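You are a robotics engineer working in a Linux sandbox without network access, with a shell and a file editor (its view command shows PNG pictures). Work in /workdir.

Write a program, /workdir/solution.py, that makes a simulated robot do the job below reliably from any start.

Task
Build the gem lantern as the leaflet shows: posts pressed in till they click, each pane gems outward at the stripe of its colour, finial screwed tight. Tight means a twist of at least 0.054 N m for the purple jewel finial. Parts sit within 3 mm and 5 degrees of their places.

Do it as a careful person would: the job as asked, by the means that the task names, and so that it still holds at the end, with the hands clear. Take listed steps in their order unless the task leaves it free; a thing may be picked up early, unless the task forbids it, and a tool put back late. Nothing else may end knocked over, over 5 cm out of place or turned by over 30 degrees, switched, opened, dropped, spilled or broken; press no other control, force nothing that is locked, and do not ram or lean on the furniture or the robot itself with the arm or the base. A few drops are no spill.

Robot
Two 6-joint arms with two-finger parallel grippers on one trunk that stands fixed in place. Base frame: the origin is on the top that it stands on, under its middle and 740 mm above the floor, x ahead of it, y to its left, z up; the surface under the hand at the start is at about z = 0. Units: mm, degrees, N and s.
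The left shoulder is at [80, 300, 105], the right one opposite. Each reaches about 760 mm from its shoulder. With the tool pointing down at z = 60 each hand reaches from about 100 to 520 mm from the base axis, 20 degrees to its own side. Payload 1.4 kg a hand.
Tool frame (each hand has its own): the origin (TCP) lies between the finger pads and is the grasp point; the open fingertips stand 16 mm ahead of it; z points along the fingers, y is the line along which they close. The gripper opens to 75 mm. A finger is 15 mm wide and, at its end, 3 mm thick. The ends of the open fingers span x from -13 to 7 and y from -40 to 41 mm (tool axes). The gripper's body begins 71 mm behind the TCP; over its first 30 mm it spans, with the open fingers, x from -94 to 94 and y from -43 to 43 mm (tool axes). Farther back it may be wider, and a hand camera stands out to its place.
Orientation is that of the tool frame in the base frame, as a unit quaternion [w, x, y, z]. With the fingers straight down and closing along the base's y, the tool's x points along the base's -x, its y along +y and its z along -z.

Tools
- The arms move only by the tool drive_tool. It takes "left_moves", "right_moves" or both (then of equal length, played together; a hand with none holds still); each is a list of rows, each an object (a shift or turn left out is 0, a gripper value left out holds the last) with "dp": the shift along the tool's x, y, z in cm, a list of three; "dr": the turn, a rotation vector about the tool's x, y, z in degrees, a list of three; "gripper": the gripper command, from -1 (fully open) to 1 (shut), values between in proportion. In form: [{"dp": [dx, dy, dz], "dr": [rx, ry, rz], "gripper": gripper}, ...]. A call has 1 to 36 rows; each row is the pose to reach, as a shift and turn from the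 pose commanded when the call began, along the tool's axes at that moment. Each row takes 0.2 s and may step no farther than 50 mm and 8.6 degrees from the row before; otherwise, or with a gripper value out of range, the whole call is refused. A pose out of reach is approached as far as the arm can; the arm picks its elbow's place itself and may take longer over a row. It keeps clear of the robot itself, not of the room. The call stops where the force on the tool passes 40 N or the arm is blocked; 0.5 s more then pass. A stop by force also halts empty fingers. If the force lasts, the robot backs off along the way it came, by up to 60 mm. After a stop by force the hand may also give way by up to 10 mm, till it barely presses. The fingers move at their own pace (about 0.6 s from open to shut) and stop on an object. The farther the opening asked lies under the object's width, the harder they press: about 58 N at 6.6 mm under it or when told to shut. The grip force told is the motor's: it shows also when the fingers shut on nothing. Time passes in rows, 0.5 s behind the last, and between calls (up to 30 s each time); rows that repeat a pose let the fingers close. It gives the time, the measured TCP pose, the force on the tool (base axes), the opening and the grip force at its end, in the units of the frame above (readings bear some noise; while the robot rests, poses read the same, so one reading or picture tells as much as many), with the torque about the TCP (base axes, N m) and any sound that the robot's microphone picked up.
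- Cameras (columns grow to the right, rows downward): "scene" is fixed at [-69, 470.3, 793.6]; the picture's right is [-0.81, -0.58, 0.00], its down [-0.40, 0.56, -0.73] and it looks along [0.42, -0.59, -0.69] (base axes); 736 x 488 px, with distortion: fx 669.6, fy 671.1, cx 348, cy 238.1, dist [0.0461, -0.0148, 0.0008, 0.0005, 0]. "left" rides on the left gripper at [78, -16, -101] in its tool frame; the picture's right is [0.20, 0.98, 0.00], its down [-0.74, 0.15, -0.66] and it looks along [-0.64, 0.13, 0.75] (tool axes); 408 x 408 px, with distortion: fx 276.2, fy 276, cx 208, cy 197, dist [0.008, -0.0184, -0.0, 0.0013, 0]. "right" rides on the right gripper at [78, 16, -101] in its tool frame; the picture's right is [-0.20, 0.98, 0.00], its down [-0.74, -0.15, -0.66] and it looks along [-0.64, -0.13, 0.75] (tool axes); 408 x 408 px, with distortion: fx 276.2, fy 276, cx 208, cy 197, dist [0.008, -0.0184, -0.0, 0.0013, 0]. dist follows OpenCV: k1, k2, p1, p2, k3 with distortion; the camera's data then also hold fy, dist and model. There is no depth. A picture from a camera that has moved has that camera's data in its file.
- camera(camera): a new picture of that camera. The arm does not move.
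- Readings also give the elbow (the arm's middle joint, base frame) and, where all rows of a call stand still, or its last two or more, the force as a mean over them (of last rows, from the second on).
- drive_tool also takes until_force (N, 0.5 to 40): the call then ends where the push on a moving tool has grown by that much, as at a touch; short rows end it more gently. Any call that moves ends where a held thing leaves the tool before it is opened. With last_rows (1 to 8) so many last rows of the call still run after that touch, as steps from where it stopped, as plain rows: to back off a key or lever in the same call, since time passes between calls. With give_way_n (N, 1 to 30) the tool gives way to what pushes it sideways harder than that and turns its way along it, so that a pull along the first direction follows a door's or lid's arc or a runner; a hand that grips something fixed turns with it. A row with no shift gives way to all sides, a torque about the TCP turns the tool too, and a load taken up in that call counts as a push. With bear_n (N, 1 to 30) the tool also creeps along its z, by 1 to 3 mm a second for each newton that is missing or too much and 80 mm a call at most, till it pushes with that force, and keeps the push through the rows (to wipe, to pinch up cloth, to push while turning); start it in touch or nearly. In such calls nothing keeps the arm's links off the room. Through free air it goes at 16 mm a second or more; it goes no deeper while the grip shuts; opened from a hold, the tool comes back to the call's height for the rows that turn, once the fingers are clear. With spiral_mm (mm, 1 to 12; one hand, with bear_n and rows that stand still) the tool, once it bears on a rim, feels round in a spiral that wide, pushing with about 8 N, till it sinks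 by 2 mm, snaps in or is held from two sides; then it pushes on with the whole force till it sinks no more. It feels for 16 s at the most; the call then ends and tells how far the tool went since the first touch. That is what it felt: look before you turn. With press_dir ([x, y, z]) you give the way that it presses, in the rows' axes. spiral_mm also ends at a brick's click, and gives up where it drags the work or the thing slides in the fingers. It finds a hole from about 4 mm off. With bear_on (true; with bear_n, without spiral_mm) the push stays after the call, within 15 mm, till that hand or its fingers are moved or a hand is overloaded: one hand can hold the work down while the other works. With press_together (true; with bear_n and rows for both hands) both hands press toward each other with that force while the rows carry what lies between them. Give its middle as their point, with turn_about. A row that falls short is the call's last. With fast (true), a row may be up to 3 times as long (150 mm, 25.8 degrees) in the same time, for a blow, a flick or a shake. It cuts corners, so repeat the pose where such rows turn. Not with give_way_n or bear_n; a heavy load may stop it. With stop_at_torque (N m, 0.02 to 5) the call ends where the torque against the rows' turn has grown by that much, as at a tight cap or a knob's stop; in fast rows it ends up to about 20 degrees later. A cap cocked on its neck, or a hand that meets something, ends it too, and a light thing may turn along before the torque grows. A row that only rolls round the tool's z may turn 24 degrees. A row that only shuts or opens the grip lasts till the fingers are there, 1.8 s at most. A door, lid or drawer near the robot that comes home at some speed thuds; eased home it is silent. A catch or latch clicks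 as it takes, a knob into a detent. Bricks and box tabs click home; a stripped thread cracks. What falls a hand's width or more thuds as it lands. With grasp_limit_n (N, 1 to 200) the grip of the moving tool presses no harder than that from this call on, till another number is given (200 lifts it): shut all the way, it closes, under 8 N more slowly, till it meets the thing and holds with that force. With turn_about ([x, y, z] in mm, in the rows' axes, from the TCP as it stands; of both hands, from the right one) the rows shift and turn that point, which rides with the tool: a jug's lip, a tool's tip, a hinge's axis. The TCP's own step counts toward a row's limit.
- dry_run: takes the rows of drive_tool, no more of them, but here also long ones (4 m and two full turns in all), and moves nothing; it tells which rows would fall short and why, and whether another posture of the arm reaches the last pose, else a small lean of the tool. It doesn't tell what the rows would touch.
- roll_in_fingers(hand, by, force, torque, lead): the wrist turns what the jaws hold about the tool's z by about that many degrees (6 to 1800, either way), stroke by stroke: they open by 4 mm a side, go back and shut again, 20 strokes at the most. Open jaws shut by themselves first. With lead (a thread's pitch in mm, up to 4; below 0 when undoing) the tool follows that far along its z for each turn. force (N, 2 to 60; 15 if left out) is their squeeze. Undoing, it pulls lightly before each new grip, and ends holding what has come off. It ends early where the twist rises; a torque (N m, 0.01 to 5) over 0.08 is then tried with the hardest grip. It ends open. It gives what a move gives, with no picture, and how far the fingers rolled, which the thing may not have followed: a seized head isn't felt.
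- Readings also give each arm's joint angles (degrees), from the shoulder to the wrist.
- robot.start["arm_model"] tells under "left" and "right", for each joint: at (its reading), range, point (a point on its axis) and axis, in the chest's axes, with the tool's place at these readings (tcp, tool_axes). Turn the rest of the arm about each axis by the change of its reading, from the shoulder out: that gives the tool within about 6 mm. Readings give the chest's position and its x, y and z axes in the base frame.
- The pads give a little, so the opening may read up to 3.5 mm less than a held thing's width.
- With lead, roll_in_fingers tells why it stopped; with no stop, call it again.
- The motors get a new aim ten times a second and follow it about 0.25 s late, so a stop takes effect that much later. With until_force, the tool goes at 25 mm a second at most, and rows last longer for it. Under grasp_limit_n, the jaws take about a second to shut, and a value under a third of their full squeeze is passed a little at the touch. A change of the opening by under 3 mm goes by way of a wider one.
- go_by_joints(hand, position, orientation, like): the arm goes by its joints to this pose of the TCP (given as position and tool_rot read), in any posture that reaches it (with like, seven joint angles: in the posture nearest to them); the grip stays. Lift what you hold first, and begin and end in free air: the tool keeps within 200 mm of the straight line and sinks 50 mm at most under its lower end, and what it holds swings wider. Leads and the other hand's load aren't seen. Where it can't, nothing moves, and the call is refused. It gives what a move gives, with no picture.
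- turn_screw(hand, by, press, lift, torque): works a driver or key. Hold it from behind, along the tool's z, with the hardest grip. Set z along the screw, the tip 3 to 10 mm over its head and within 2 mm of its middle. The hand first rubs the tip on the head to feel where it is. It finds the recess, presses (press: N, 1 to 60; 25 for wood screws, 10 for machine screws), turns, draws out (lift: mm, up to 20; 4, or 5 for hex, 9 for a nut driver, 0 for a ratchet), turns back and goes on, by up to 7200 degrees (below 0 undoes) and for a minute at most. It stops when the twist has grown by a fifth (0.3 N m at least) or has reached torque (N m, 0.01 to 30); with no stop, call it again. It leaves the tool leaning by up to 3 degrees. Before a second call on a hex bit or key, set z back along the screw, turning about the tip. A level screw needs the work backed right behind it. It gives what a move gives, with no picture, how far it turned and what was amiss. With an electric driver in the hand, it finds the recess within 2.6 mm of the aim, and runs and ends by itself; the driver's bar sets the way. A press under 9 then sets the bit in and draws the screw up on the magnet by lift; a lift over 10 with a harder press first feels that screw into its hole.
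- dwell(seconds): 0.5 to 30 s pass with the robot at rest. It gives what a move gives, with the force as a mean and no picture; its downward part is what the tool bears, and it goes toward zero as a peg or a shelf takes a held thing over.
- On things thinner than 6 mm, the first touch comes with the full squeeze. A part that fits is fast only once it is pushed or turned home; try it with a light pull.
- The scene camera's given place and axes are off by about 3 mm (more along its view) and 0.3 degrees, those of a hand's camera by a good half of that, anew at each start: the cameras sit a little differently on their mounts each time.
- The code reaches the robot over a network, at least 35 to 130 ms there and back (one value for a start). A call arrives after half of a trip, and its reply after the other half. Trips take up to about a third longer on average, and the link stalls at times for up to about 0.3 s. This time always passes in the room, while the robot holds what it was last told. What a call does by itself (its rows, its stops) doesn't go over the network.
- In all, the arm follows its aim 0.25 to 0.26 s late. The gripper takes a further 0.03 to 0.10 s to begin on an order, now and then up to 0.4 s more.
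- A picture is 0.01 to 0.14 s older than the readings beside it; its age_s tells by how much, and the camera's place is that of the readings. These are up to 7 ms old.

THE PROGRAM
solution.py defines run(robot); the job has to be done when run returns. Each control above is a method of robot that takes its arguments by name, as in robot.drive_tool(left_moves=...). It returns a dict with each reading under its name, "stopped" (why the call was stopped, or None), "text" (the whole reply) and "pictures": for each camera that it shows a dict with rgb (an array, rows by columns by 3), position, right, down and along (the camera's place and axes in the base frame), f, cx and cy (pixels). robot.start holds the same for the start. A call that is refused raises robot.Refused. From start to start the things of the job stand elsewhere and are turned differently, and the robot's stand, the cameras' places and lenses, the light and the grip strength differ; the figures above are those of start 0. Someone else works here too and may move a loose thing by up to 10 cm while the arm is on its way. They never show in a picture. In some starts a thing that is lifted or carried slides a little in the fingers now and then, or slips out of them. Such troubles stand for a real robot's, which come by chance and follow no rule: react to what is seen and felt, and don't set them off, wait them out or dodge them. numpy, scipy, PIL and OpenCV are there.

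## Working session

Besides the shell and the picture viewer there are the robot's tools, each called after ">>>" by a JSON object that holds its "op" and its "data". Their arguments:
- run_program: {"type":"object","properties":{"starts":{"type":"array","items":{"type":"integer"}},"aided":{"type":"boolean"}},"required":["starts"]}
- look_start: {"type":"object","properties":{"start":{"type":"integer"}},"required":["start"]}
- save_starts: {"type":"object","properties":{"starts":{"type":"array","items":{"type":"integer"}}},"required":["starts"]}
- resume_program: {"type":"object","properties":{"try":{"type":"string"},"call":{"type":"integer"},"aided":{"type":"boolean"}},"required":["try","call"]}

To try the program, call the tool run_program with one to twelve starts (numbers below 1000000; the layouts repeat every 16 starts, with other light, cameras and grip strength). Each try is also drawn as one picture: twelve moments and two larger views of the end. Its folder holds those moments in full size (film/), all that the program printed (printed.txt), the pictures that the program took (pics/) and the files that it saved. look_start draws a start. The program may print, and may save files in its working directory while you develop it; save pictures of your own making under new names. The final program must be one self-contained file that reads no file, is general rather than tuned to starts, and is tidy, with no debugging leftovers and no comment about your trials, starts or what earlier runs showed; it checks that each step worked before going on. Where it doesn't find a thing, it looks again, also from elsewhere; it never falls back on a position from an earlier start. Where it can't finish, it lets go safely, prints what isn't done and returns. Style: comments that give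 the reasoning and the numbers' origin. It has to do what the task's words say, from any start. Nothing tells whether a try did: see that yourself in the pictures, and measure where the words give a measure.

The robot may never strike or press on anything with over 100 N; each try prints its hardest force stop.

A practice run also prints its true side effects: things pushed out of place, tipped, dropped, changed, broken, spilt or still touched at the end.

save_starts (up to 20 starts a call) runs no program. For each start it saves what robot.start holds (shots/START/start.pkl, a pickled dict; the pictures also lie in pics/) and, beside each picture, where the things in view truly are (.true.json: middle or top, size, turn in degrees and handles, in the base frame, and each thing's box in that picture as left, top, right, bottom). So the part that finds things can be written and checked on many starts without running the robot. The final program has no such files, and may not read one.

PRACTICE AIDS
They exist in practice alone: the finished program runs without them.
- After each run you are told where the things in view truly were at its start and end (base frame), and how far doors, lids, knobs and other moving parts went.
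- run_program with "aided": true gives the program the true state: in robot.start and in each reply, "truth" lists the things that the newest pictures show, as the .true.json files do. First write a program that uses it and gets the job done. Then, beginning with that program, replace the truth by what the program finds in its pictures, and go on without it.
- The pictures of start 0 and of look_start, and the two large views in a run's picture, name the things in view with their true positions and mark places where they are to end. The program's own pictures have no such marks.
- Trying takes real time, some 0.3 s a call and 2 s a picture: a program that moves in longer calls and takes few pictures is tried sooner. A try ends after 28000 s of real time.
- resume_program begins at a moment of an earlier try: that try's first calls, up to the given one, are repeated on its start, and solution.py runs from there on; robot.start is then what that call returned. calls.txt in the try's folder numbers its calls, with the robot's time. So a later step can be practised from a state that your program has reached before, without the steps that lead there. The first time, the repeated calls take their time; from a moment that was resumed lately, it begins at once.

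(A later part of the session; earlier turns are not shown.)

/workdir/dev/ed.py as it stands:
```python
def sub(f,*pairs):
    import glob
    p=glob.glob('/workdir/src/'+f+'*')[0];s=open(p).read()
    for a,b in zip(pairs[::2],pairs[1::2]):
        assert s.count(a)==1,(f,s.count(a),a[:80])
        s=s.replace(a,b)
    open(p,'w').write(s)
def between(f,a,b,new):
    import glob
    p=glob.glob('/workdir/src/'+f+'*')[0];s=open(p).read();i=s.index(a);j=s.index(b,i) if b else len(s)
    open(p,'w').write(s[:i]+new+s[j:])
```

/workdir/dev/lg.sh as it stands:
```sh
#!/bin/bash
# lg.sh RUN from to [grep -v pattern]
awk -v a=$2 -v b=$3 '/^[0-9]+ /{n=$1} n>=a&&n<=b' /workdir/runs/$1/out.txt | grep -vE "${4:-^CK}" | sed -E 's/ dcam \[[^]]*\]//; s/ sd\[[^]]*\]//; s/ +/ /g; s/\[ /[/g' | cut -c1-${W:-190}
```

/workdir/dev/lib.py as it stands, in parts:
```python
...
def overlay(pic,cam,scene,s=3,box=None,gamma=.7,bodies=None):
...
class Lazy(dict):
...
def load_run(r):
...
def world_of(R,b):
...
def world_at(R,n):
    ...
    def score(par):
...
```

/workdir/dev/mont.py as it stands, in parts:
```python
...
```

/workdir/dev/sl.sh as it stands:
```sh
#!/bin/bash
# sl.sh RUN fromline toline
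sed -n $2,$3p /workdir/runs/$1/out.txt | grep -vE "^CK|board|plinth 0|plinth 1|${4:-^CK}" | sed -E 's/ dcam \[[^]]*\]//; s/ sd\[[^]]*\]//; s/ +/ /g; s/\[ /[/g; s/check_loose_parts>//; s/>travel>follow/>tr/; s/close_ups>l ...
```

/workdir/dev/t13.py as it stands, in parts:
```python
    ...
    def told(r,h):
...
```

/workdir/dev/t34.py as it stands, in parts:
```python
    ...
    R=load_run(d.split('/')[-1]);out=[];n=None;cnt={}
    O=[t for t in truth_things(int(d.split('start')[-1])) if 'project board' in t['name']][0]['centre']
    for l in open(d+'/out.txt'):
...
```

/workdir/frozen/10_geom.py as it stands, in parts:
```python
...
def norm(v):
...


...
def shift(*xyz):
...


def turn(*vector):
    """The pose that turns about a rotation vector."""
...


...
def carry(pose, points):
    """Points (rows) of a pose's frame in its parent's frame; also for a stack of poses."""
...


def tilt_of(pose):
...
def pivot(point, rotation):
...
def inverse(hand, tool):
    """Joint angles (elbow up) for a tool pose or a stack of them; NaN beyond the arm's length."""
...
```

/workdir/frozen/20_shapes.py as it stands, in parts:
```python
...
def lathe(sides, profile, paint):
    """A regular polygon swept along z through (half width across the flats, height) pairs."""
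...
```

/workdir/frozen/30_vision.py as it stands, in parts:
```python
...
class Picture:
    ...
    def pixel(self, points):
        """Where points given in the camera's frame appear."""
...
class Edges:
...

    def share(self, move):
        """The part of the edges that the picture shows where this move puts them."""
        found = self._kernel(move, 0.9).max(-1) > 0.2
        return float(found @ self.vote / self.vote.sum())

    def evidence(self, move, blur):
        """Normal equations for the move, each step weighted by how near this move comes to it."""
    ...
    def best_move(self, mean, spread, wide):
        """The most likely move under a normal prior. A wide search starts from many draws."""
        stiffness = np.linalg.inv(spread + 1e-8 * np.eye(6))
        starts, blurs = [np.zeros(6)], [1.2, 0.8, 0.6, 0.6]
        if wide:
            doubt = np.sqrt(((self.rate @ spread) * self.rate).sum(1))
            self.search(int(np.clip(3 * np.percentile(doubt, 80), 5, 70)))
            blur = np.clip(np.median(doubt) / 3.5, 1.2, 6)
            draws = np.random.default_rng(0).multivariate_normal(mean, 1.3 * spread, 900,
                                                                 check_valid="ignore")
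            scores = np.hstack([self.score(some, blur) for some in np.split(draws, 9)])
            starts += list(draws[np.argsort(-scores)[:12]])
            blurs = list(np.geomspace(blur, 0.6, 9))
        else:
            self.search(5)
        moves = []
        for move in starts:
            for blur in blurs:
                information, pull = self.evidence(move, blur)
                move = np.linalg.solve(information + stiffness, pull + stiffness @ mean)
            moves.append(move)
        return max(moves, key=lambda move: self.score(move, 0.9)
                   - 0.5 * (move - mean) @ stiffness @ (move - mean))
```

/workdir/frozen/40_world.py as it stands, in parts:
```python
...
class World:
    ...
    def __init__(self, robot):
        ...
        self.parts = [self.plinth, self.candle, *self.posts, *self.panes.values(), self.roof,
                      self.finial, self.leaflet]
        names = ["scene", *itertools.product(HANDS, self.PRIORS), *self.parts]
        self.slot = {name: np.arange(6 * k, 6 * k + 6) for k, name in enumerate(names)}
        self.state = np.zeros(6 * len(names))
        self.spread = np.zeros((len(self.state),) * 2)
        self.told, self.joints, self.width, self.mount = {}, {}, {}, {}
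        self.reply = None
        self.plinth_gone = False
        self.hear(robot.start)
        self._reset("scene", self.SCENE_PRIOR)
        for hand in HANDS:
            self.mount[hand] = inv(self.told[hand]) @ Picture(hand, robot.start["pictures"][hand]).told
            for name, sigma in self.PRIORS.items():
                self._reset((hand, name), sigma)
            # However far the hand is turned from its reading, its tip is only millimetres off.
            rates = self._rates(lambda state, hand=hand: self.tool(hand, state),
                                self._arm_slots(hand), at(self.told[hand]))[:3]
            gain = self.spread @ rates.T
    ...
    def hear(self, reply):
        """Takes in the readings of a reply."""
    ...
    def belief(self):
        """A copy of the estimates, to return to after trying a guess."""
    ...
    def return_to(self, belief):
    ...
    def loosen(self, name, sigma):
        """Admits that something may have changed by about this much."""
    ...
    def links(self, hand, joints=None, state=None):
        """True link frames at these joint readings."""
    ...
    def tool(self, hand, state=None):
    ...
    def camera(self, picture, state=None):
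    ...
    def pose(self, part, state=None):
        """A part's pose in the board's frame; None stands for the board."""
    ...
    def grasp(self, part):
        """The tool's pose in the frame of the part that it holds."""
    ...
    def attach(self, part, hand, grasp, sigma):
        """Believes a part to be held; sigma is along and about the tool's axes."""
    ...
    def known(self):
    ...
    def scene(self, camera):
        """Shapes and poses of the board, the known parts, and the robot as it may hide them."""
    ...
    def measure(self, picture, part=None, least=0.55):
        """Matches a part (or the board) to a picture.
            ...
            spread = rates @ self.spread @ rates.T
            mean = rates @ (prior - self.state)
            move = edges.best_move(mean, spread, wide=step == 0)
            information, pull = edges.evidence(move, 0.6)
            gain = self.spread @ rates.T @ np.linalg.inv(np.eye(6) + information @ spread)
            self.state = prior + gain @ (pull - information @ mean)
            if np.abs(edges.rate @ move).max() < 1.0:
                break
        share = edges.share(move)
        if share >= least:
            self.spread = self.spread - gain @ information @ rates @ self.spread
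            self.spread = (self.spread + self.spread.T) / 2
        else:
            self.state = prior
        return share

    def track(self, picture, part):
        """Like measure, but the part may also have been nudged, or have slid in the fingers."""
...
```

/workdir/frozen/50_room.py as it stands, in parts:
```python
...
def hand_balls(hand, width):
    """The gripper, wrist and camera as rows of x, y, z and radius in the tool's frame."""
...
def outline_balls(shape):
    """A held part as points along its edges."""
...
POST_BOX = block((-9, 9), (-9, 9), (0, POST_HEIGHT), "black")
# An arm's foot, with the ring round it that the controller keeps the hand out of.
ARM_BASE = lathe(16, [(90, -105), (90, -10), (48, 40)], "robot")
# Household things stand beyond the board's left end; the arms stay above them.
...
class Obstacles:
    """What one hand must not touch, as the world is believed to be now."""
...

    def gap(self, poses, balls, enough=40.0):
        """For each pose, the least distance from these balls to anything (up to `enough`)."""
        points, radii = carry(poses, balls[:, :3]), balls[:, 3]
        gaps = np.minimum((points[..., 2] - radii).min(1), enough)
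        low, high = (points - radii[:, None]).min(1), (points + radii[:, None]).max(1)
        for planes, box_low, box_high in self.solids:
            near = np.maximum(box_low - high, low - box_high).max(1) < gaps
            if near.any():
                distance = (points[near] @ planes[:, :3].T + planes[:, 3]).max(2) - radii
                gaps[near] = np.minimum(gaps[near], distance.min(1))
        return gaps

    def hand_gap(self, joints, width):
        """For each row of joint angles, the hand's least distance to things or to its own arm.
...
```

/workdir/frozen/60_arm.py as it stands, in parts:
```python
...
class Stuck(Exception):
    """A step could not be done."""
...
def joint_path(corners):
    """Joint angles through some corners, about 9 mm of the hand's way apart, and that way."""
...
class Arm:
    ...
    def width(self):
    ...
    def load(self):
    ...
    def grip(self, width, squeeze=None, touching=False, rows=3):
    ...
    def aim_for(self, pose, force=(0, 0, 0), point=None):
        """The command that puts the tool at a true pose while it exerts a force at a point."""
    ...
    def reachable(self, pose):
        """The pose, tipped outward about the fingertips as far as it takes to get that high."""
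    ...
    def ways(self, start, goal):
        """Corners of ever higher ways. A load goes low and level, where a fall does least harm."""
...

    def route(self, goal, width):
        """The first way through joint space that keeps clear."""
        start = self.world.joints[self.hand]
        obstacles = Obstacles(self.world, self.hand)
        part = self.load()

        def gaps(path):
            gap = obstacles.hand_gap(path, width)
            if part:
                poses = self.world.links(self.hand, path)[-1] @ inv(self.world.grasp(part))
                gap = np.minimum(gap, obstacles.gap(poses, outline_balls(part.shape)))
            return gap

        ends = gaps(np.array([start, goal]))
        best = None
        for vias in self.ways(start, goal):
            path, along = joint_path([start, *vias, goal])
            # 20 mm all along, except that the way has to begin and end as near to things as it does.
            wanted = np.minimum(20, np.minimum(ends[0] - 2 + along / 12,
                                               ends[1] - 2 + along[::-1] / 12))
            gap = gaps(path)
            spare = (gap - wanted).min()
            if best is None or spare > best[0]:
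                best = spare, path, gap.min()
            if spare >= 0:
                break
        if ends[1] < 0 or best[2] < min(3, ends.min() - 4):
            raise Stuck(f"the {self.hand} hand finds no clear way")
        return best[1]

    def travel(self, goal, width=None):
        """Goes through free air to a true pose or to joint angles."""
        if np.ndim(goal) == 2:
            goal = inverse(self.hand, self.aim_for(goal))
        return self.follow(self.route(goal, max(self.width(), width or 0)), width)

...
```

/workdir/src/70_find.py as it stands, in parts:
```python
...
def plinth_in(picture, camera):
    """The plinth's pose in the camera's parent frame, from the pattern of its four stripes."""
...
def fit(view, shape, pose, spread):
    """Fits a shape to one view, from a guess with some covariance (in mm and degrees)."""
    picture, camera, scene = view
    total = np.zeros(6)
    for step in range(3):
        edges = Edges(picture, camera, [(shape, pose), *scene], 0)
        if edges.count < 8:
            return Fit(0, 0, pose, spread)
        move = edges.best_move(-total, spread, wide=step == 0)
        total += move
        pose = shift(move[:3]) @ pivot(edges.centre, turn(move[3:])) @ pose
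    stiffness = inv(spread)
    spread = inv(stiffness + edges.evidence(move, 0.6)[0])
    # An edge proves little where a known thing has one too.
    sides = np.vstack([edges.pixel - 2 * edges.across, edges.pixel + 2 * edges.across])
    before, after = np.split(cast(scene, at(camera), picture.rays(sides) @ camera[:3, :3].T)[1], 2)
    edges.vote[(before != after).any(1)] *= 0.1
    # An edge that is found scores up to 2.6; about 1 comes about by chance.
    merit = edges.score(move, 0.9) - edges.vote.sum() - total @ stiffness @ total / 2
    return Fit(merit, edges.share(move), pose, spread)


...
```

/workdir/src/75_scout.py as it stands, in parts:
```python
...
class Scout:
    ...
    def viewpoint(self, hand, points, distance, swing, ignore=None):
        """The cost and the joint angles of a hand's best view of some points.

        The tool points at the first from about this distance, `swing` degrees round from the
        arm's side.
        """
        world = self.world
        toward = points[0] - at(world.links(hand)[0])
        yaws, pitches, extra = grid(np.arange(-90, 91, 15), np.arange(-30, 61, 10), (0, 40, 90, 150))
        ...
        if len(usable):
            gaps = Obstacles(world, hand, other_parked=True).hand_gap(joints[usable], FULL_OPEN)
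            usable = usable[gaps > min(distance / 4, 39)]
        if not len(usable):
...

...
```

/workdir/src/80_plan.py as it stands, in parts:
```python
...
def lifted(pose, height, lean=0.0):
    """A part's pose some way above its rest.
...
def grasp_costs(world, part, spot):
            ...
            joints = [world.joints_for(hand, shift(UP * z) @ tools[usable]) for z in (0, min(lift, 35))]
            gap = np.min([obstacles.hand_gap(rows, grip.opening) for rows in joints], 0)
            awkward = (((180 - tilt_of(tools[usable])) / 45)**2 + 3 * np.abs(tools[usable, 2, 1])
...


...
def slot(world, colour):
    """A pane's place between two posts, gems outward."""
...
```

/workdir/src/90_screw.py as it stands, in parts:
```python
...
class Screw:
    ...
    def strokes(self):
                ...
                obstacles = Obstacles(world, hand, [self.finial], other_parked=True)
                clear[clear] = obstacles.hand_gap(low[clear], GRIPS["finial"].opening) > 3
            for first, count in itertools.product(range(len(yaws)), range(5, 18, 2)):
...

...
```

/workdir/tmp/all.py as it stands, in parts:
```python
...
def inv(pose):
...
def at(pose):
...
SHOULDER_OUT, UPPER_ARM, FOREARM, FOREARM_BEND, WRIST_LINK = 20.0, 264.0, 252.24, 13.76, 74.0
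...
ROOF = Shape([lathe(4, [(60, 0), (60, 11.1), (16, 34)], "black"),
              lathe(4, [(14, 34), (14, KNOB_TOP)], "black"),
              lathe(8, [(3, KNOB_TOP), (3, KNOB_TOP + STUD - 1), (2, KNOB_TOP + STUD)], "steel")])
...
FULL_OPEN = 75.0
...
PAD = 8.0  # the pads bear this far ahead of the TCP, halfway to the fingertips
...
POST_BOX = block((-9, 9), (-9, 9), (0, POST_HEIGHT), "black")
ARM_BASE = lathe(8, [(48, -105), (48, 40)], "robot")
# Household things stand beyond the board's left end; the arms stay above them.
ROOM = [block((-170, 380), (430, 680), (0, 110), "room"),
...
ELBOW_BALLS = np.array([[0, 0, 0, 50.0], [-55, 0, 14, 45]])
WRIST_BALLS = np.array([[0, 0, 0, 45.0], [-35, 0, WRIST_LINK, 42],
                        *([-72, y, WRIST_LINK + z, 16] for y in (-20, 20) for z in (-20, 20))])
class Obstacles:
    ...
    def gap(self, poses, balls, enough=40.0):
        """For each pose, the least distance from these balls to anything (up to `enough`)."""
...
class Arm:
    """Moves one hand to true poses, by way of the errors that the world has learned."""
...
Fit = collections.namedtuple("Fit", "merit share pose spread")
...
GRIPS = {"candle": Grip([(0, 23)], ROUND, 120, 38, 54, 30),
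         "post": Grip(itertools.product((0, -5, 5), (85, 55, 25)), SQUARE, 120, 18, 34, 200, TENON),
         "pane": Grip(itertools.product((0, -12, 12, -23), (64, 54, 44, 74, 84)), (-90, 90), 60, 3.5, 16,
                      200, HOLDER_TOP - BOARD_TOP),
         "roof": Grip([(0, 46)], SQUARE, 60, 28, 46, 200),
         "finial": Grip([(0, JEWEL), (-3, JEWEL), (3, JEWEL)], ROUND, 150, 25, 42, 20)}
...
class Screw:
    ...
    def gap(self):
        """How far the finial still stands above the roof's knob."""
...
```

View /workdir/runs/027_start107/pics/000_scene.png

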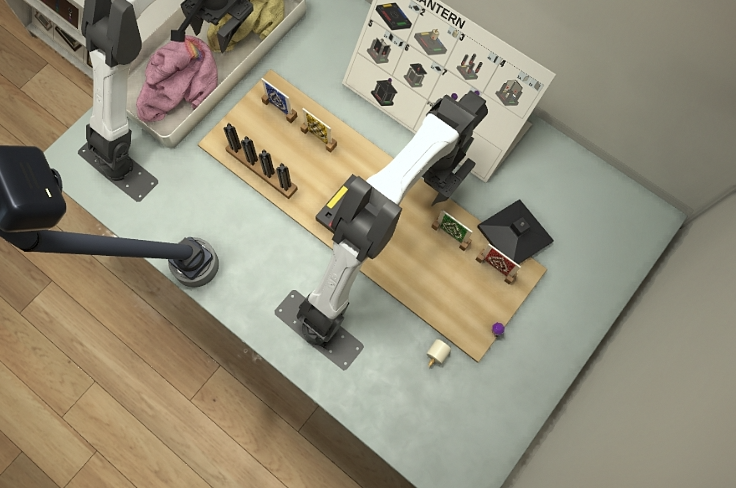

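```bash
cd /workdir/dev && cat > t41.py <<'E'
from lib import *
R=load_run('027_start107');ims=[]
print(R['start']['pictures']['scene']['position'])
for p in R['pics']:
    w,pic=world_at(R,p['n']);ims.append(pic.rgb[100:380,230:560]);print(p['n'],w.joints,plinth_in(pic,w.camera(pic)))
cv2.imwrite('/workdir/tmp/a.png',np.hstack(ims)[...,::-1])
E
python t41.py; cat ../runs/027_start107/out.txt | cut -c1-150
```

```text
[-115.6 -519.5 1421.3]
4 {'right': array([  0.63, -40.08,  95.03,  70.12,  90.46,   0.51]), 'left': array([-31.46, -40.01,  94.99,  69.92,  88.76,  -0.73])} None
6 {'right': array([  0.7 , -40.06,  95.03,  70.11,  90.52,   0.56]), 'left': array([ 35.33, -40.37,  95.67,  69.57,  90.27,   0.41])} None
8 {'right': array([  0.7 , -40.06,  95.03,  70.11,  90.52,   0.56]), 'left': array([-73.65, -39.59,  94.38,  69.96,  90.77,   0.54])} None
1 R get_bearings>follow 15  t5 [ 247.7 -298.9  322.8] F [-0.4 -0.4  1. ] tz 0.02 w 75.0 g0  
2 L get_bearings>follow 15  t8 [248.7 298.7 323. ] F [0.2 0.  0.5] tz -0.03 w 75.0 g0  
3 L get_bearings>sweep>park>travel>follow 10  t11 [222.4 395.8 323.3] F [-0.1  0.3 -0.1] tz -0.01 w 75.0 g0  
4 PIC scene get_bearings>sweep
5 L get_bearings>sweep>park>travel>follow 15  t16 [214.  191.4 321.3] F [0.6 0.3 0.8] tz 0.01 w 75.0 g0  
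6 PIC scene get_bearings>sweep
7 L get_bearings>sweep>park>travel>follow 21  t22 [111.7 482.7 325.5] F [ 0.5 -0.1  0.8] tz -0.01 w 75.0 g0  
8 PIC scene get_bearings>sweep
! Gave up: the plinth is nowhere to be seen on its board
9 L stand_clear>park>travel>follow 12  t26 [221.1 394.8 322.5] F [-0.2  0.4  0.1] tz -0.01 w 75.0 g0  
! Not done: plinth, candle, post 1, post 2, post 3, post 4, blue pane, yellow pane, red pane, green pane, roof, finial
```

View /workdir/tmp/a.png

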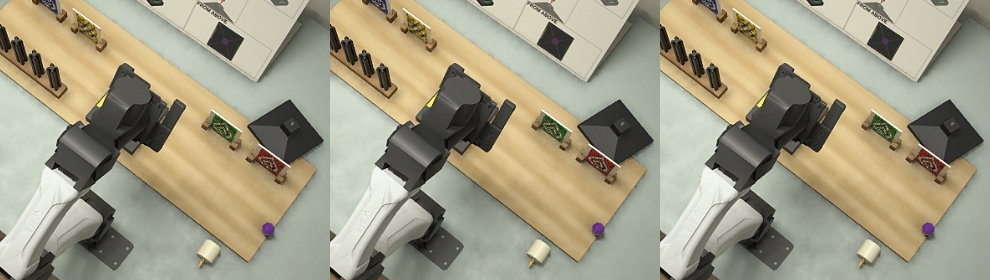

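```bash
cd /workdir/dev && cat > t42.py <<'E'
from lib import *
# true offsets of held parts from the belief's grasp, per picture
for d in sorted(sum((glob.glob('/workdir/runs/'+a) for a in sys.argv[2:]),[])):
    R=load_run(d.split('/')[-1]);O=None;last={}
    for p in R['pics']:
        T=p.get('truth') or []
        for t in T:
            if 'project board' in t.get('name',''): O=np.array([t['centre'][0]-35,t['centre'][1],0])
        b=p['belief'];held=[q for q in b['parts'] if q['hand']]
        if not held or O is None: continue
        w=world_of(R,b);part=[q for q in w.parts if q.hand][0]
        P=w.tool(part.hand)@part.anchor;mid=carry(P,part.shape.middle);est=carry(w.pose(part),part.shape.middle)
        c=[(np.array(t['centre'])-O,t) for t in T if (part.kind if part.kind!='pane' else part.name.replace(' ',' gem ')) in t.get('name','')]
        if not c: continue
        c,t=min(c,key=lambda x:norm(x[0]-mid))
        if float(sys.argv[1])<norm(c-mid)<30 and norm(c-mid-last.get(part.name,99))>2.5:
            last[part.name]=c-mid
            print(d[-11:],p['n'],part.name,p['who'][-28:],'true-grasp',(c-mid).round(1),'true-belief',(c-est).round(1),'tilt',t.get('tilt'),round(tilt_of(w.pose(part))))
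E
python t42.py 3.5 '027*' '025_start6[89]' '025_start70' '024*' '023*' '022*' | cut -c1-170 | head -60
```

```text
Traceback (most recent call last):
  File "/workdir/dev/t42.py", line 4, in <module>
    R=load_run(d.split('/')[-1]);O=None;last={}
  File "/workdir/dev/lib.py", line 86, in load_run
    for v,g in zip(R['pics'],files): v['data']=Lazy(v['data'],file=g);assert v['camera'] in g
                                                                             ^^^^^^^^^^^^^^^^
AssertionError
```

```bash
cd /workdir && W=150 dev/sl.sh 027_start104 728 772 'finial 0|TRUE.*(pane|candle)'
```

```text
317 R pick>line 3 t598 [184.3 -377.2 95.7] F [0.9 0.1 0.7] w 46.5 g0 
318 R pick>line 8 until_force=12 t600 [184.3 -377.8 59. ] F [-0.4 -0.5 0.8] w 46.5 g0 
319 PIC right pick>sight>look
 roof 0.92 [-118. -171.4 7.2] r[-5.5 -0.1 9.6] 
320 R pick>settle>line 3 t602 [185.6 -376.9 59.1] F [-0.2 -0.4 -0.1] w 46.5 g0 
321 R pick>settle>line 3 t603 [184.7 -377.9 59. ] F [-0.4 0.1 -0.5] w 46.5 g0 
322 R pick>grip 6 grasp_limit_n=200 t605 [183.9 -378.4 58.9] F [0.6 0.1 0.1] w 27.4 g56 
323 R lift>bring 10 t608 [184. -378.9 85.8] F [-0.3 1. -1.9] w 27.4 g56 
 TRUE black lantern roof [-122. -173. 64.] 100.0 5
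324 R hover>tr 17 t612 [311. -206. 201.9] F [-1.2 -0.7 -2.5] w 27.4 g56 
 TRUE black lantern roof [1. -3. 181.] 180.0 0
 TRUE black lantern plinth [-13. 22. 21.] -105.0 0
325 PIC right hover>watch>look
 roof 0.91 [1.5 -2.7 150.4] r[0.1 0.1 89.7] own [-1.8 -0.1 0.5 0. 0.2 0.2]
 roof 0.91 [1.5 -2.7 150.3] r[0.2 0.1 89.7] own [-1.9 -0.1 0.7 0. 0.2 0.2]
326 PIC scene hover>look
 roof 0.76 [1. -2.7 150.6] r[0.1 0. 90. ] own [-1.6 -0. 0.3 -0.1 0.1 0. ]
327 R enter>approach>line 5 t614 [310. -203.9 190.6] F [1.4 -0.2 0.4] w 27.4 g56 
 TRUE black lantern roof [0. -1. 170.] -180.0 0
328 PIC right enter>approach>watch>look
 roof 0.90 [0.6 -0.9 139.2] r[0.2 -0. 90.4] own [-1.7 -0. 0.5 -0. 0.1 0.1]
 roof 0.90 [0.8 -0.9 139.1] r[0.2 0. 90.3] own [-1.9 -0. 0.7 0. 0.2 0.2]
329 R put_back>rise>bring 8 t616 [310.9 -203.1 204.7] F [-1.6 -0.8 -2.6] w 27.4 g56 
 TRUE black lantern roof [1. 1. 184.] -180.0 0
330 R put_back>set_down 36 until_force=8 t620 [309.8 -203.3 185. ] F [-0.7 -0.8 -1. ] w 27.4 g56 STOP stopped in row 13 (right hand): the force on the
 TRUE black lantern roof [0. 1. 164.] -179.0 0
331 R back_off>grip 3 t622 [309.9 -203.5 185.1] F [-0.6 0.1 -0.5] w 46.5 g0 
 TRUE black lantern roof [1. -1. 161.] -179.0 6
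332 R back_off>line 3 t623 [310. -203.5 185.1] F [-0.4 0.1 -0.1] w 46.5 g0 
! Lost the roof; looking for it
333 PIC scene check_plinth>look
```

```bash
cd /workdir/dev && sed -n 740,768p ../runs/027_start104/out.txt | grep -E "plinth|board" | cut -c1-70; ls ../runs/027_start104/pics | head -8 | tr '\n' ' '; for r in ../runs/027*; do echo -n "$(ls $r/pics/*.png | wc -l)/$(grep -c PIC $r/out.txt) "; done; cat > t43.py <<'E'
from lib import *
R=load_run('027_start104');L={x[0]:x for x in R['log']}
w,_=world_at(R,325);w0,_=world_at(R,319);w.state[w.slot[w.plinth]]=w0.state[w0.slot[w0.plinth]]
w.hear(L[323][3]);aim=w.told['right'];rows=L[324][2]['right_moves'];part=w.roof
q=inverse('right',np.array([aim@shift(np.array(r['dp'])*10)@turn(r['dr']) for r in rows]))
P=w.links('right',q)[-1]@inv(w.grasp(part));O=Obstacles(w,'right')
print(np.c_[at(P),tilt_of(P),O.gap(P,outline_balls(ROOF)),O.hand_gap(q,28)].round())
w,_=world_at(R,328);w.hear(L[329][3]);a=Arm(w,'right')
try: a.route(inverse('right',a.aim_for(a.reachable(lifted(w0.pose(w0.roof),16)@w.grasp(w.roof)))),28);print('ok')
except Stuck as e: print(e)
E
python t43.py
```

```text
   TRUE black lantern plinth [-13.  22.  21.] -105.0 0
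       board 0.93  dcam [ 0.4 -0.3 -0.1] 
       plinth 0.22 [ 0.7 -0.8 33. ] r[0.  0.  0.2] sd[0.2 0.2 0.  0.  
       plinth 0.99 [-12.5  20.9  33. ] r[  0.    0.  -15.3] sd[0.4 0.4
       board 0.91  dcam [-0.1  0.  -0. ] 
       board 0.92  dcam [ 0.3 -0.3 -0.2] 
000_left.json 000_left.png 000_right.json 000_right.png 000_scene.json 000_scene.png 004_scene.json 004_scene.png 124/121 113/110 123/120 135/132 122/119 128/125 6/3 112/109 123/120 127/124 120/117 65/62 [[-115. -173.   39.    5.  -25.   29.]
 [-106. -169.   48.    5.  -19.   38.]
 [ -93. -162.   62.    4.  -11.   40.]
 [ -80. -153.   75.    4.   -1.   40.]
 [ -67. -143.   88.    4.    5.   40.]
 [ -55. -132.  100.    3.   -3.   40.]
 [ -44. -118.  112.    3.   -5.   40.]
 [ -33. -103.  123.    2.   -1.   32.]
 [ -23.  -87.  133.    2.    2.   36.]
 [ -15.  -69.  142.    1.   10.   40.]
 [  -7.  -50.  146.    1.   12.   40.]
 [  -2.  -29.  148.    1.   14.   40.]
 [   1.  -14.  148.    0.   15.   40.]
 [   3.   -5.  149.    0.   15.   40.]
 [   3.   -1.  149.    0.   15.   40.]
 [   3.   -1.  149.    0.   15.   40.]
 [   3.   -1.  149.    0.   15.   40.]]
the right hand finds no clear way
```

```bash
cd /workdir/dev && python - <<'E'
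from ed import *
sub('50','''# An arm's foot, with the ring round it that the controller keeps the hand out of.
ARM_BASE = lathe(16, [(90, -105), (90, -10), (48, 40)], "robot")''','''ARM_BASE = lathe(8, [(48, -105), (48, 40)], "robot")
KEEP_OUT = lathe(16, [(90, -105), (90, -10), (48, 40)], "robot")  # the controller's margin round it''')
between('50','    def gap(self, poses',None,'''    def gaps(self, poses, balls, enough=40.0):
        """How far some balls are (up to `enough`): a row for each pose, a column for each thing."""
        points, radii = carry(poses, balls[:, :3]), balls[:, 3]
        low, high = (points - radii[:, None]).min(1), (points + radii[:, None]).max(1)
        gaps = np.full((len(self.solids), len(poses)), enough)
        for gap, (planes, box_low, box_high) in zip(gaps, self.solids):
            gap[:] = np.maximum(box_low - high, low - box_high).max(1)
            near = gap < enough
            if near.any():
                distance = (points[near] @ planes[:, :3].T + planes[:, 3]).max(2) - radii
                gap[near] = np.maximum(gap[near], distance.min(1))
        return np.minimum(np.c_[gaps.T, low[:, 2]], enough)

    def hand_gaps(self, joints, width):
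        """The same for hand and arm, at rows of joint angles.

        The hand's gaps to its own arm are added. They count threefold, being known much better.
        """
        frames = self.world.links(self.hand, joints)
        balls = hand_balls(self.hand, width)
        gaps = np.min([self.gaps(frames[-1], balls), self.gaps(frames[3], WRIST_BALLS),
                       self.gaps(frames[2], ELBOW_BALLS)], 0)
        balls = balls[balls[:, 2] > -120]
        foot, upper_arm, forearm = (carry(inv(frame) @ frames[-1], balls[:, :3]) for frame in frames[:3])
        own = [(foot @ KEEP_OUT.planes[:, :3].T + KEEP_OUT.planes[:, 3]).max(2)]
        for local, length, girth in ((upper_arm, UPPER_ARM, 38), (forearm, FOREARM - 60, 40)):
            local[..., 2] -= np.clip(local[..., 2], 0, length)
            own.append(norm(local) - girth)
        return np.c_[gaps, 3 * (own - balls[:, 3]).min(2).T]


''')
between('60','    def route(self','    def travel','''    def route(self, goal, width):
        """The first way through joint space that keeps well clear, or else the best that is free."""
        start = self.world.joints[self.hand]
        obstacles = Obstacles(self.world, self.hand)
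        part = self.load()
        outline = outline_balls(part.shape) if part else None

        def gaps(path):
            gap = obstacles.hand_gaps(path, width)
            if part:
                poses = self.world.links(self.hand, path)[-1] @ inv(self.world.grasp(part))
                gap = np.c_[gap, obstacles.gaps(poses, outline)]
            return gap

        first, last = gaps(np.array([start, goal]))
        best = -np.inf, None
        for vias in self.ways(start, goal) if last.min() > 0 else []:
            path, along = joint_path([start, *vias, goal])
            gap = gaps(path)
            # 20 mm from each thing, unless the way has to begin or end nearer to that one.
            wanted = np.minimum(np.add.outer(along / 12, first), np.add.outer(along[::-1] / 12, last))
            spare = (gap - np.minimum(wanted - 2, 20)).min()
            if spare > best[0] and (gap >= np.minimum(np.minimum(first, last) - 4, 3)).all():
                best = spare, path
            if spare >= 0:
                break
        if best[1] is None:
            raise Stuck(f"the {self.hand} hand finds no clear way")
        return best[1]

''')
sub('75','.hand_gap(joints[usable], FULL_OPEN)\n            usable = usable[gaps >','.hand_gaps(joints[usable], FULL_OPEN)\n            usable = usable[gaps.min(1) >')
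sub('80','gap = np.min([obstacles.hand_gap(rows, grip.opening) for rows in joints], 0)','gap = np.min([obstacles.hand_gaps(rows, grip.opening) for rows in joints], (0, 2))')
sub('90','obstacles.hand_gap(low[clear], GRIPS["finial"].opening) > 3','obstacles.hand_gaps(low[clear], GRIPS["finial"].opening).min(1) > 3')
E
cat > t44.py <<'E'
from lib import *
import time
# replays carries: height old(logged)>new, min gap in mid-way old>new
for d in sorted(sum((glob.glob('/workdir/runs/'+a) for a in sys.argv[1:]),[])):
    R=load_run(d.split('/')[-1]);L={x[0]:x for x in R['log']};out=[]
    for p in R['pics']:
        if 'hover>watch' in p['who']:
            w,_=world_at(R,p['n']);h=p['camera'];goal=w.joints[h].copy();w.hear([L[k][3] for k in range(1,p['n']-1) if L[k][1]!='camera'][-1]);a=Arm(w,h);part=a.load();o=[]
            old=inverse(h,np.array([w.told[h]@shift(np.array(r['dp'])*10)@turn(r['dr']) for r in L[p['n']-1][2][h+'_moves']]))
            t=time.process_time()
            try: new=a.route(goal,a.width())
            except Stuck: new=old;o.append('STUCK')
            t=time.process_time()-t
            for path in (old,new):
                P=w.links(h,path)[-1]@inv(w.grasp(part));o.append('%.0f'%(5*round(carry(P,part.shape.corners)[...,2].min(1).max()/5)))
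            out.append(part.name[:2]+' '+'>'.join(dict.fromkeys(o))+(' %.1fs'%t if t>.8 else ''))
    print(d[-4:],' | '.join(out))
E
python t44.py '027_start10[024589]' '027_start11*'
```

```text
t100 ca 60 | po 85 | po 120>105 | po 55>50 | po 60 | ye 165>170 | bl 165 | re 175>170 | gr 175 | ro 155>205 0.8s | fi 215 | fi 215
t102 ca 65>80 | po 85>80 | po 120 | po 55 | po 60 | ye 170 | bl 165 | re 175>170 | gr 155 | ro 160 | fi 230>205 1.3s | fi 210
t104 ca 65 | po 95>100 | po 105 | po 65 | po 55 | ye 170>155 | bl 55 | bl 160>155 | re 165>170 | gr 170 | ro 150>165 1.0s | ro 160 | fi 230 | fi 215
t105 ca 110>90 | po 95>100 | po 105 | po 60 | po 70 | ye 155 | bl 60 | bl 160 | re 165 | gr 170>175 | ro 165 | fi 230 | fi 210
t108 ca 60 | po 95>90 | po 95>105 | po 55>60 | po 60 | ye 165>170 | bl 165 | re 170 | gr 165 | ro 175>180 | fi 230 | fi 210
t109 ca 60>55 | po 85>95 | po 85>90 | po 70 | po 60 | ye 165 | ye 155 | bl 165 | re 175>200 0.9s | gr 165>170 | ro 175 | fi 215 | fi 215
t110 ca 60 | po 100 | po 90 | po 70 | po 65 | bl 60 | bl 170>165 | ye 60 | ye 170>175 | re 175>180 0.8s | gr 165 | ro 190 1.0s | fi 225>230 | fi 215
t111 ca 55>60 | po 90>95 | po 95>100 | po 65>60 | po 55 | ye 170>155 | bl 60 | bl 160 | re 170 | gr 170 | ro 170 | fi 220>225 | fi 210
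```

```bash
cd /workdir/dev && sed -i "s/;assert v\['camera'\] in g//" lib.py && python t42.py 3.5 '027*' '025_start6[89]' '025_start70' '024*' '023*' '022*' 2>&1 | sed -E 's/ +/ /g; s/\[ /[/g; s/_start/_/; s/>watch>look//' | cut -c1-150 | head -50
```

```text
/022_2 399 red pane t_pane>slide_pane true-grasp [-1.7 -3.7 -0.1] true-belief [-1.1 -3.7 0.7] tilt 1 0
/022_2 420 red pane seat_pane>hover true-grasp [1.8 3.4 -0.6] true-belief [1.2 1.1 2.1] tilt 0 0
023_32 125 post 1 seat_post>hover true-grasp [-0. 3.5 -3.7] true-belief [-0.2 1.2 -2.5] tilt 3 3
023_32 177 post 3 seat_post>hover true-grasp [-0.3 1. -5. ] true-belief [-0.4 -0.4 -0.7] tilt 1 1
024_48 131 post 3 seat_post>hover true-grasp [0.2 2.2 -3.6] true-belief [0.2 -0.1 -0.5] tilt 0 1
024_48 157 post 4 seat_post>hover true-grasp [0.1 2.3 -3. ] true-belief [-0.1 -0.9 -1.6] tilt 2 2
024_48 178 yellow pane seat_pane>hover true-grasp [-0.1 0.3 -4.1] true-belief [0.6 0.3 -2.6] tilt 1 1
024_51 419 finial seat_finial>hover true-grasp [1.3 0.4 -3.8] true-belief [1.2 -0. -1.1] tilt 2 1
024_59 363 green pane t_pane>slide_pane true-grasp [-1.1 0.6 -3.6] true-belief [-0.9 -0.1 -4.7] tilt 0 0
024_61 247 blue pane t_pane>slide_pane true-grasp [-1. -0.9 -3.3] true-belief [-0.4 -1.3 -3.5] tilt 5 4
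024_61 295 green pane seat_pane>hover true-grasp [-0.9 -0.8 -6.3] true-belief [0.3 -1.5 -6.3] tilt 1 2
025_69 243 blue pane seat_pane>hover true-grasp [-0.6 -0.4 -6. ] true-belief [-0.2 -0.8 -4.9] tilt 6 5
025_69 377 green pane t_pane>slide_pane true-grasp [-1.2 0.7 -6.7] true-belief [-0.5 0.2 -5.6] tilt 3 3
27_100 318 roof hover true-grasp [0.3 -0.5 -8.8] true-belief [-0.1 -0.2 -0.7] tilt 3 3
27_111 347 finial seat_finial>hover true-grasp [1. -0.5 -5.7] true-belief [0.3 -0.6 -1.2] tilt 6 3
027_99 136 post 3 seat_post>hover true-grasp [0.1 -2.6 -7.9] true-belief [0.3 -4.4 -7.7] tilt 0 2
027_99 152 post 3 st>enter>approach true-grasp [-2.6 -0.5 -9. ] true-belief [-2.3 -2.2 -8.7] tilt 3 1
```

```bash
cd /workdir/dev && nproc && cat > t45.py <<'E'
from lib import *
import os
# collects hover cases
out=[]
for d in sorted(glob.glob('/workdir/runs/02[2457]*')+glob.glob('/workdir/runs/023*')):
    R=load_run(d.split('/')[-1]);O=None
    if len(glob.glob(d+'/pics/*.png'))-3!=len(R['pics']): print('skip',d);continue
    for p,p2 in zip(R['pics'],R['pics'][1:]):
        T=(p.get('truth') or [])+(p2.get('truth') or [])
        for t in T:
            if 'project board' in t.get('name',''): O=np.array([t['centre'][0]-35,t['centre'][1],0])
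        if 'hover>watch' not in p['who'] or p2['camera']!='scene' or 'hover' not in p2['who'] or O is None or 'put_back' in p['who']: continue
        w=world_of(R,p2['belief']);part=[q for q in w.parts if q.hand][0]
        mid=carry(w.tool(part.hand)@part.anchor,part.shape.middle)
        c=[np.array(t['centre'])-O for t in T if (part.kind if part.kind!='pane' else part.name.replace(' ',' gem ')) in t.get('name','')]
        if not c: continue
        c=min(c,key=lambda x:norm(x-mid))
        if norm(c-mid)<20: out.append(dict(run=d.split('/')[-1],n=p['n'],kind=part.kind,name=part.name,true=c,off=c-mid))
pickle.dump(out,open('/workdir/tmp/hovers.pkl','wb'))
for k in GRIPS:
    o=np.array([x['off'] for x in out if x['kind']==k]);print(k,len(o),np.median(o,0),np.percentile(np.abs(o-np.median(o,0)),90,axis=0))
E
python t45.py
cat > t46.py <<'E'
from lib import *
from multiprocessing import Pool
import functools
cv2.setNumThreads(1)
load=functools.lru_cache(2)(load_run)
exec(open('variants.py').read())
def case(a):
    i,c=a;R=load(c['run']);res=[]
    for slid in (0,1):
      row=[]
      for V in VARIANTS:
        w,sc=world_at(R,c['n']+1);_,pic=world_at(R,c['n']);part=[q for q in w.parts if q.hand][0];h=part.hand
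        ref=w.pose(part);P=w.tool(h)@part.anchor;rng=np.random.default_rng(i);T=w.tool(h)
        ref=shift(0,0,carry(P,part.shape.middle)[2]-carry(ref,part.shape.middle)[2])@ref
        if slid: P=pivot(carry(T,[0,0,PAD]),turn(T[:3,1]*rng.uniform(-3,3)))@shift(0,0,rng.uniform(3,9))@P
        w.attach(part,h,inv(P)@T,[0.6,0.3,0.6,0.5,0.8,0.7]);V(w,part,pic,sc)
        e=at(w.pose(part))-at(ref);row.append([abs(e[2]),norm(e[:2])])
      res.append(row)
    return res
if __name__=='__main__':
    H=pickle.load(open('/workdir/tmp/hovers.pkl','rb'))
    for kind in sys.argv[2:]:
        C=[c for c in H if c['kind']==kind];m=np.median([c['off'][2] for c in C]);C=[c for c in C if abs(c['off'][2]-m)<1.5]
        C=C[::max(1,len(C)//int(sys.argv[1]))]
        with Pool(4) as p: r=np.array(p.map(case,list(enumerate(C)),4))
        for k,V in enumerate(VARIANTS):
            print(kind,len(C),V.__name__,*['%s z %s side %s'%(nm,np.percentile(r[:,s,k,0],[50,90,100]).round(1),np.percentile(r[:,s,k,1],[50,90,100]).round(1)) for s,nm in enumerate(('| still','| slid'))])
E
cat > variants.py <<'E'
def v0(w,part,pic,sc):
    w.loosen(part,[0.7,0.1,1.0,0.1,1.0,0.1]);w.track(pic,part);w.measure(sc,part)
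def wide(w,part,pic,sc):
    w.loosen(part,[0.7,0.1,0.7,0.1,2,0.1]);d=np.r_[w.tool(part.hand)[2,:3]*[1,0,1],0,0,0];s=w.slot[part]
    w.spread[np.ix_(s,s)]+=16*np.outer(d,d);w.measure(pic,part);w.measure(sc,part)
def hyp(w,part,pic,sc):
    b=w.belief();d=-np.r_[w.tool(part.hand)[2,:3]*[1,0,1],0,0,0];o=[]
    for slide in (0,3,6,9):
        w.return_to(b);w.loosen(part,[0.7,0.1,1.0,0.1,2.5 if slide else 1,0.1]);w.state[w.slot[part]]+=slide*d
        o.append((sum(w.measure(p,part) or 0 for p in (pic,sc))-0.06*(slide>0),w.belief()))
    w.return_to(max(o,key=lambda x:x[0])[1])
VARIANTS=[v0,wide,hyp]
E
time OMP_NUM_THREADS=1 OPENBLAS_NUM_THREADS=1 python t46.py 80 post pane
```

```text
2
skip /workdir/runs/022_start2
skip /workdir/runs/025_start77
candle 27 [ 0.24 -0.05 -0.71] [1.72 0.99 1.54]
post 104 [-0.09  0.08 -0.16] [1.27 1.35 1.55]
pane 119 [-0.38 -0.01 -0.01] [1.31 1.36 1.55]
roof 24 [-0.22 -0.09  0.03] [1.52 1.18 0.76]
finial 47 [-0.   -0.14 -0.52] [1.23 1.46 1.45]
post 91 v0 | still z [0.6 1.1 2.1] side [0.1 0.2 0.4] | slid z [1.9 7.4 9.4] side [0.9 3.1 5.5]
post 91 wide | still z [0.7 1.5 2.2] side [0.1 0.2 0.6] | slid z [ 4.9  8.2 11.5] side [1.6 3.3 5.2]
post 91 hyp | still z [0.6 1.2 7.6] side [0.1 0.2 3.6] | slid z [0.9 2.1 6.3] side [0.2 1.1 5.1]
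pane 105 v0 | still z [0.6 1.3 2. ] side [0.  0.1 0.5] | slid z [4.6 7.4 8.5] side [1.6 3.7 4.9]
pane 105 wide | still z [0.9 2.1 4.1] side [0.1 0.4 1.3] | slid z [3.2 6.1 8.1] side [1.6 3.8 5.1]
pane 105 hyp | still z [0.7 1.5 9.9] side [0.  0.1 4.8] | slid z [3.  6.2 7.8] side [0.8 3.5 4.3]
real	2m21.382s
user	4m32.652s
sys	0m3.001s
```

```bash
cd /workdir/dev && python - <<'E'
from ed import *
sub('40','''        share = edges.share(move)
        if share >= least:
''','''        share = edges.share(move)
        self.support += edges.merit(move, mean, spread)
        if share >= least:
''','''        self.plinth_gone = False
''','''        self.plinth_gone = False
        self.support = 0.0  # the summed merit of all matches, to weigh one guess against another
''')
sub('30','''        return max(moves, key=lambda move: self.score(move, 0.9)
                   - 0.5 * (move - mean) @ stiffness @ (move - mean))
''','''        return max(moves, key=lambda move: self.merit(move, mean, spread))
''','''    def share(self, move):''','''    def merit(self, move, mean, spread):
        """The score beyond chance (1 for each edge, of up to 2.6), less what a normal prior objects."""
        objection = (move - mean) @ np.linalg.solve(spread + 1e-8 * np.eye(6), move - mean) / 2
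        return self.score(move, 0.9) - self.vote.sum() - objection

    def share(self, move):''')
sub('70','''    stiffness = inv(spread)
    spread = inv(stiffness + edges.evidence(move, 0.6)[0])
''','''    narrowed = inv(inv(spread) + edges.evidence(move, 0.6)[0])
''','''    # An edge that is found scores up to 2.6; about 1 comes about by chance.
    merit = edges.score(move, 0.9) - edges.vote.sum() - total @ stiffness @ total / 2
    return Fit(merit, edges.share(move), pose, spread)
''','''    return Fit(edges.merit(move, move - total, spread), edges.share(move), pose, narrowed)
''')
E
cat > t47.py <<'E'
from lib import *
from multiprocessing import Pool
import functools
cv2.setNumThreads(1)
load=functools.lru_cache(2)(load_run)
OFF=(-9,-6,-3,0,3,6,9)
def case(c):
    R=load(c['run']);row=[]
    w,sc=world_at(R,c['n']+1);_,pic=world_at(R,c['n']);part=[q for q in w.parts if q.hand][0];h=part.hand
    P=w.tool(h)@part.anchor;T=w.tool(h);b=w.belief()
    for o in OFF:
        w.return_to(b);w.attach(part,h,inv(shift(0,0,o)@P)@T,[0.9,0.3,1.1,0.5,2,0.7]);r=[]
        for p in (pic,sc): w.support=0;w.measure(p,part);r.append(w.support)
        row.append(r)
    return np.array(row)
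if __name__=='__main__':
    H=pickle.load(open('/workdir/tmp/hovers.pkl','rb'))
    for kind in sys.argv[2:]:
        C=[c for c in H if c['kind']==kind];m=np.median([c['off'][2] for c in C]);C=[c for c in C if abs(c['off'][2]-m)<1.5]
        C=C[::max(1,len(C)//int(sys.argv[1]))]
        with Pool(2) as p: r=np.array(p.map(case,C,4))
        d=r-r[:,3:4]
        for k,nm in enumerate(('hand','scene')): print(kind,nm,'at0',np.percentile(r[:,3,k],[10,50,90]).round(),'med',np.median(d[...,k],0).round(),'p90',np.percentile(d[...,k],90,axis=0).round())
        print('  sum med',np.median(d.sum(2),0).round(),'p90',np.percentile(d.sum(2),90,axis=0).round(),'max',d.sum(2).max(0).round())
        print('  weak',[(c['run'][-8:],c['n']) for c,x in zip(C,d) if x[5].sum()>-1][:12])
E
OMP_NUM_THREADS=1 OPENBLAS_NUM_THREADS=1 python t47.py 80 post pane
```

```text
post hand at0 [39. 49. 57.] med [-16.  -9.  -4.   0.  -2. -12. -17.] p90 [ -9.  -5.  -1.   0.   0.  -6. -11.]
post scene at0 [ 0.  0. 19.] med [0. 0. 0. 0. 0. 0. 0.] p90 [0. 0. 0. 0. 0. 0. 0.]
  sum med [-17. -10.  -4.   0.  -2. -12. -18.] p90 [-11.  -6.  -1.   0.   1.  -6. -11.] max [-5. -2.  2.  0.  6. -3. -6.]
  weak []
pane hand at0 [25. 33. 47.] med [-9. -6. -3.  0. -1. -4. -9.] p90 [-4. -3. -1.  0.  1.  0. -2.]
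pane scene at0 [ 0.  0. 12.] med [0. 0. 0. 0. 0. 0. 0.] p90 [0. 0. 0. 0. 0. 0. 0.]
  sum med [-11.  -7.  -3.   0.  -1.  -5. -10.] p90 [-5. -3. -0.  0.  1. -0. -3.] max [1. 0. 3. 0. 8. 3. 2.]
  weak [('_start51', 250), ('_start52', 186), ('_start52', 268), ('_start59', 271), ('_start59', 328), ('_start76', 227), ('start100', 236), ('start100', 290), ('start102', 230), ('start103', 217), ('start104', 272), ('start105', 210)]
```

```bash
cd /workdir/dev && cat > variants.py <<'E'
def v0(w,part,pic,sc):
    w.loosen(part,[0.7,0.1,1.0,0.1,1.0,0.1]);w.track(pic,part);w.measure(sc,part)
def mk(pen,sig,name):
  def hyp(w,part,pic,sc):
    w.loosen(part,[0.7,0.1,1.0,0.1,1.0,0.1]);b=w.belief();d=-np.r_[w.tool(part.hand)[2,:3]*[1,0,1],0,0,0];o=[]
    for slide in (0,3,6,9):
        w.return_to(b);w.state[w.slot[part]]+=slide*d;w.support=-pen*(slide>0)
        if slide: w.loosen(part,sig)
        w.measure(pic,part);o.append((w.support,w.belief()))
    w.return_to(max(o,key=lambda x:x[0])[1]);w.measure(sc,part)
  hyp.__name__=name;return hyp
VARIANTS=[mk(2,[0,0,0,0,2,0],'p2'),mk(3.5,[0,0,0,0,2,0],'p3.5')]
E
OMP_NUM_THREADS=1 OPENBLAS_NUM_THREADS=1 python t46.py 80 post pane; cd ..; W=130 dev/lg.sh 024_start61 295 312 '^CK|board|plinth|PIC' | sed 's/seat_pane>//; s/ tz.*//' | head -32
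```

```text
post 91 p2 | still z [0.6 1.1 2.1] side [0.1 0.2 0.4] | slid z [0.7 1.5 6.3] side [0.1 0.4 2.9]
post 91 p3.5 | still z [0.6 1.1 2.1] side [0.1 0.2 0.4] | slid z [0.7 1.6 6.3] side [0.2 0.5 2.9]
pane 105 p2 | still z [0.6 1.3 9.8] side [0.  0.1 1.7] | slid z [1.2 4.5 6.7] side [0.3 2.  4.9]
pane 105 p3.5 | still z [0.6 1.3 9.8] side [0.  0.1 1.7] | slid z [1.6 5.4 7.8] side [0.4 3.2 4.9]
 green pane 0.97 [-3.1 -43.6 144.3] r[2.1 -1. -90. ] own [0.2 0.4 -0.2 -0.6 2.2 0.7]
297 R thread_pane>settle>line 4 t552 [299.5 -91.5 219.3] F [1. 1. 0.8]
 TRUE green gem pane [-3. -47. 182.] 1.0 9
298 R thread_pane>settle>line 3 t553 [301.4 -91.9 219. ] F [-0.9 -0.6 -1.2]
 TRUE green gem pane [-1. -46. 183.] 1.0 9
299 R thread_pane>settle>line 3 t554 [301.7 -91.3 221. ] F [0.4 0.8 0.3]
300 R thread_pane>settle>line 3 t555 [300.2 -90.9 219.9] F [1.1 0.8 1.1]
301 R thread_pane>through>bring 6 t557 [301.4 -91.1 212.2] F [-0.8 -0.3 1.9]
 TRUE green gem pane [-1. -46. 176.] 1.0 9
 strain at 99.6: 1.4 slack 0.4 [0.4 3.1 100.4]
302 R thread_pane>through>bring 14 t560 [305.6 -92. 210.4] F [-5.9 -0.8 18.9]
 TRUE green gem pane [0. -46. 178.] 0.0 5
 strain at 90.0: 15.4 slack 0.4 [0.3 1.1 99.1]
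303 R rise>bring 9 t563 [308. -91.6 220.1] F [-1.2 -1. -2. ]
 TRUE green gem pane [2. -46. 185.] 0.0 4
 green pane 0.93 [1.8 -45. 142. ] r[-0.4 0.3 -89.9] own [0.2 0.4 -0.2 -0.6 2.3 0.7]
305 R thread_pane>settle>line 4 t564 [300.5 -91.7 219.7] F [0.8 1.4 1.1]
 TRUE green gem pane [-2. -47. 183.] 1.0 9
306 R thread_pane>settle>line 3 t566 [301.3 -91.1 220.3] F [-0.9 -1.8 -1.9]
307 R thread_pane>through>bring 6 t567 [301.7 -92.1 212.3] F [-0.3 0.7 2.9]
 TRUE green gem pane [-1. -46. 176.] 1.0 10
 strain at 99.6: 1.7 slack 0.0 [0.6 3.1 100.4]
308 R thread_pane>through>bring 14 t571 [305.7 -92.7 210. ] F [-6.2 -0.7 19.4]
 TRUE green gem pane [0. -47. 178.] 1.0 6
 strain at 90.0: 15.0 slack 0.0 [0.3 0.8 98.5]
309 R rise>bring 9 t573 [307.7 -92.2 218.4] F [-1.3 -1.1 -1.6]
 TRUE green gem pane [2. -46. 183.] 1.0 4
 green pane 0.89 [1.5 -45.5 140.1] r[-0.4 0.1 -89.6] own [0.2 0.4 -0.1 -0.6 2.3 0.7]
 green pane 0.95 [0.3 -45.2 143.2] r[0.6 -0.1 -89.6] own [-1. 0.3 -3.1 -0.7 3.2 0.8]
311 R thread_pane>settle>line 4 t575 [302.1 -93. 219.8] F [1. 1. 1.1]
 TRUE green gem pane [0. -48. 183.] 1.0 9
312 R thread_pane>settle>line 3 t576 [301.8 -92.5 220. ] F [0.9 1.1 0.9]
```

```bash
cd /workdir/dev && cat > t48.py <<'E'
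from lib import *
H=pickle.load(open('/workdir/tmp/hovers.pkl','rb'));C=[c for c in H if c['kind']=='pane'][::7][:16];ims=[]
for c in C:
    R=load_run(c['run']);w,sc=world_at(R,c['n']+1);part=[q for q in w.parts if q.hand][0];cam=w.camera(sc);b=1+w.known().index(part)
    u=sc.pixel(carry(inv(cam),carry(w.pose(part),part.shape.middle)));im=overlay(sc,cam,w.scene('scene'),1.5,[u[0]-42,u[1]-50,u[0]+42,u[1]+50],bodies=[b])
    ims.append(cv2.resize(im,(126,150)))
cv2.imwrite('/workdir/tmp/a.png',np.vstack([np.hstack(ims[:8]),np.hstack(ims[8:])])[...,::-1])
E
python t48.py
```

```text
(no output)
```

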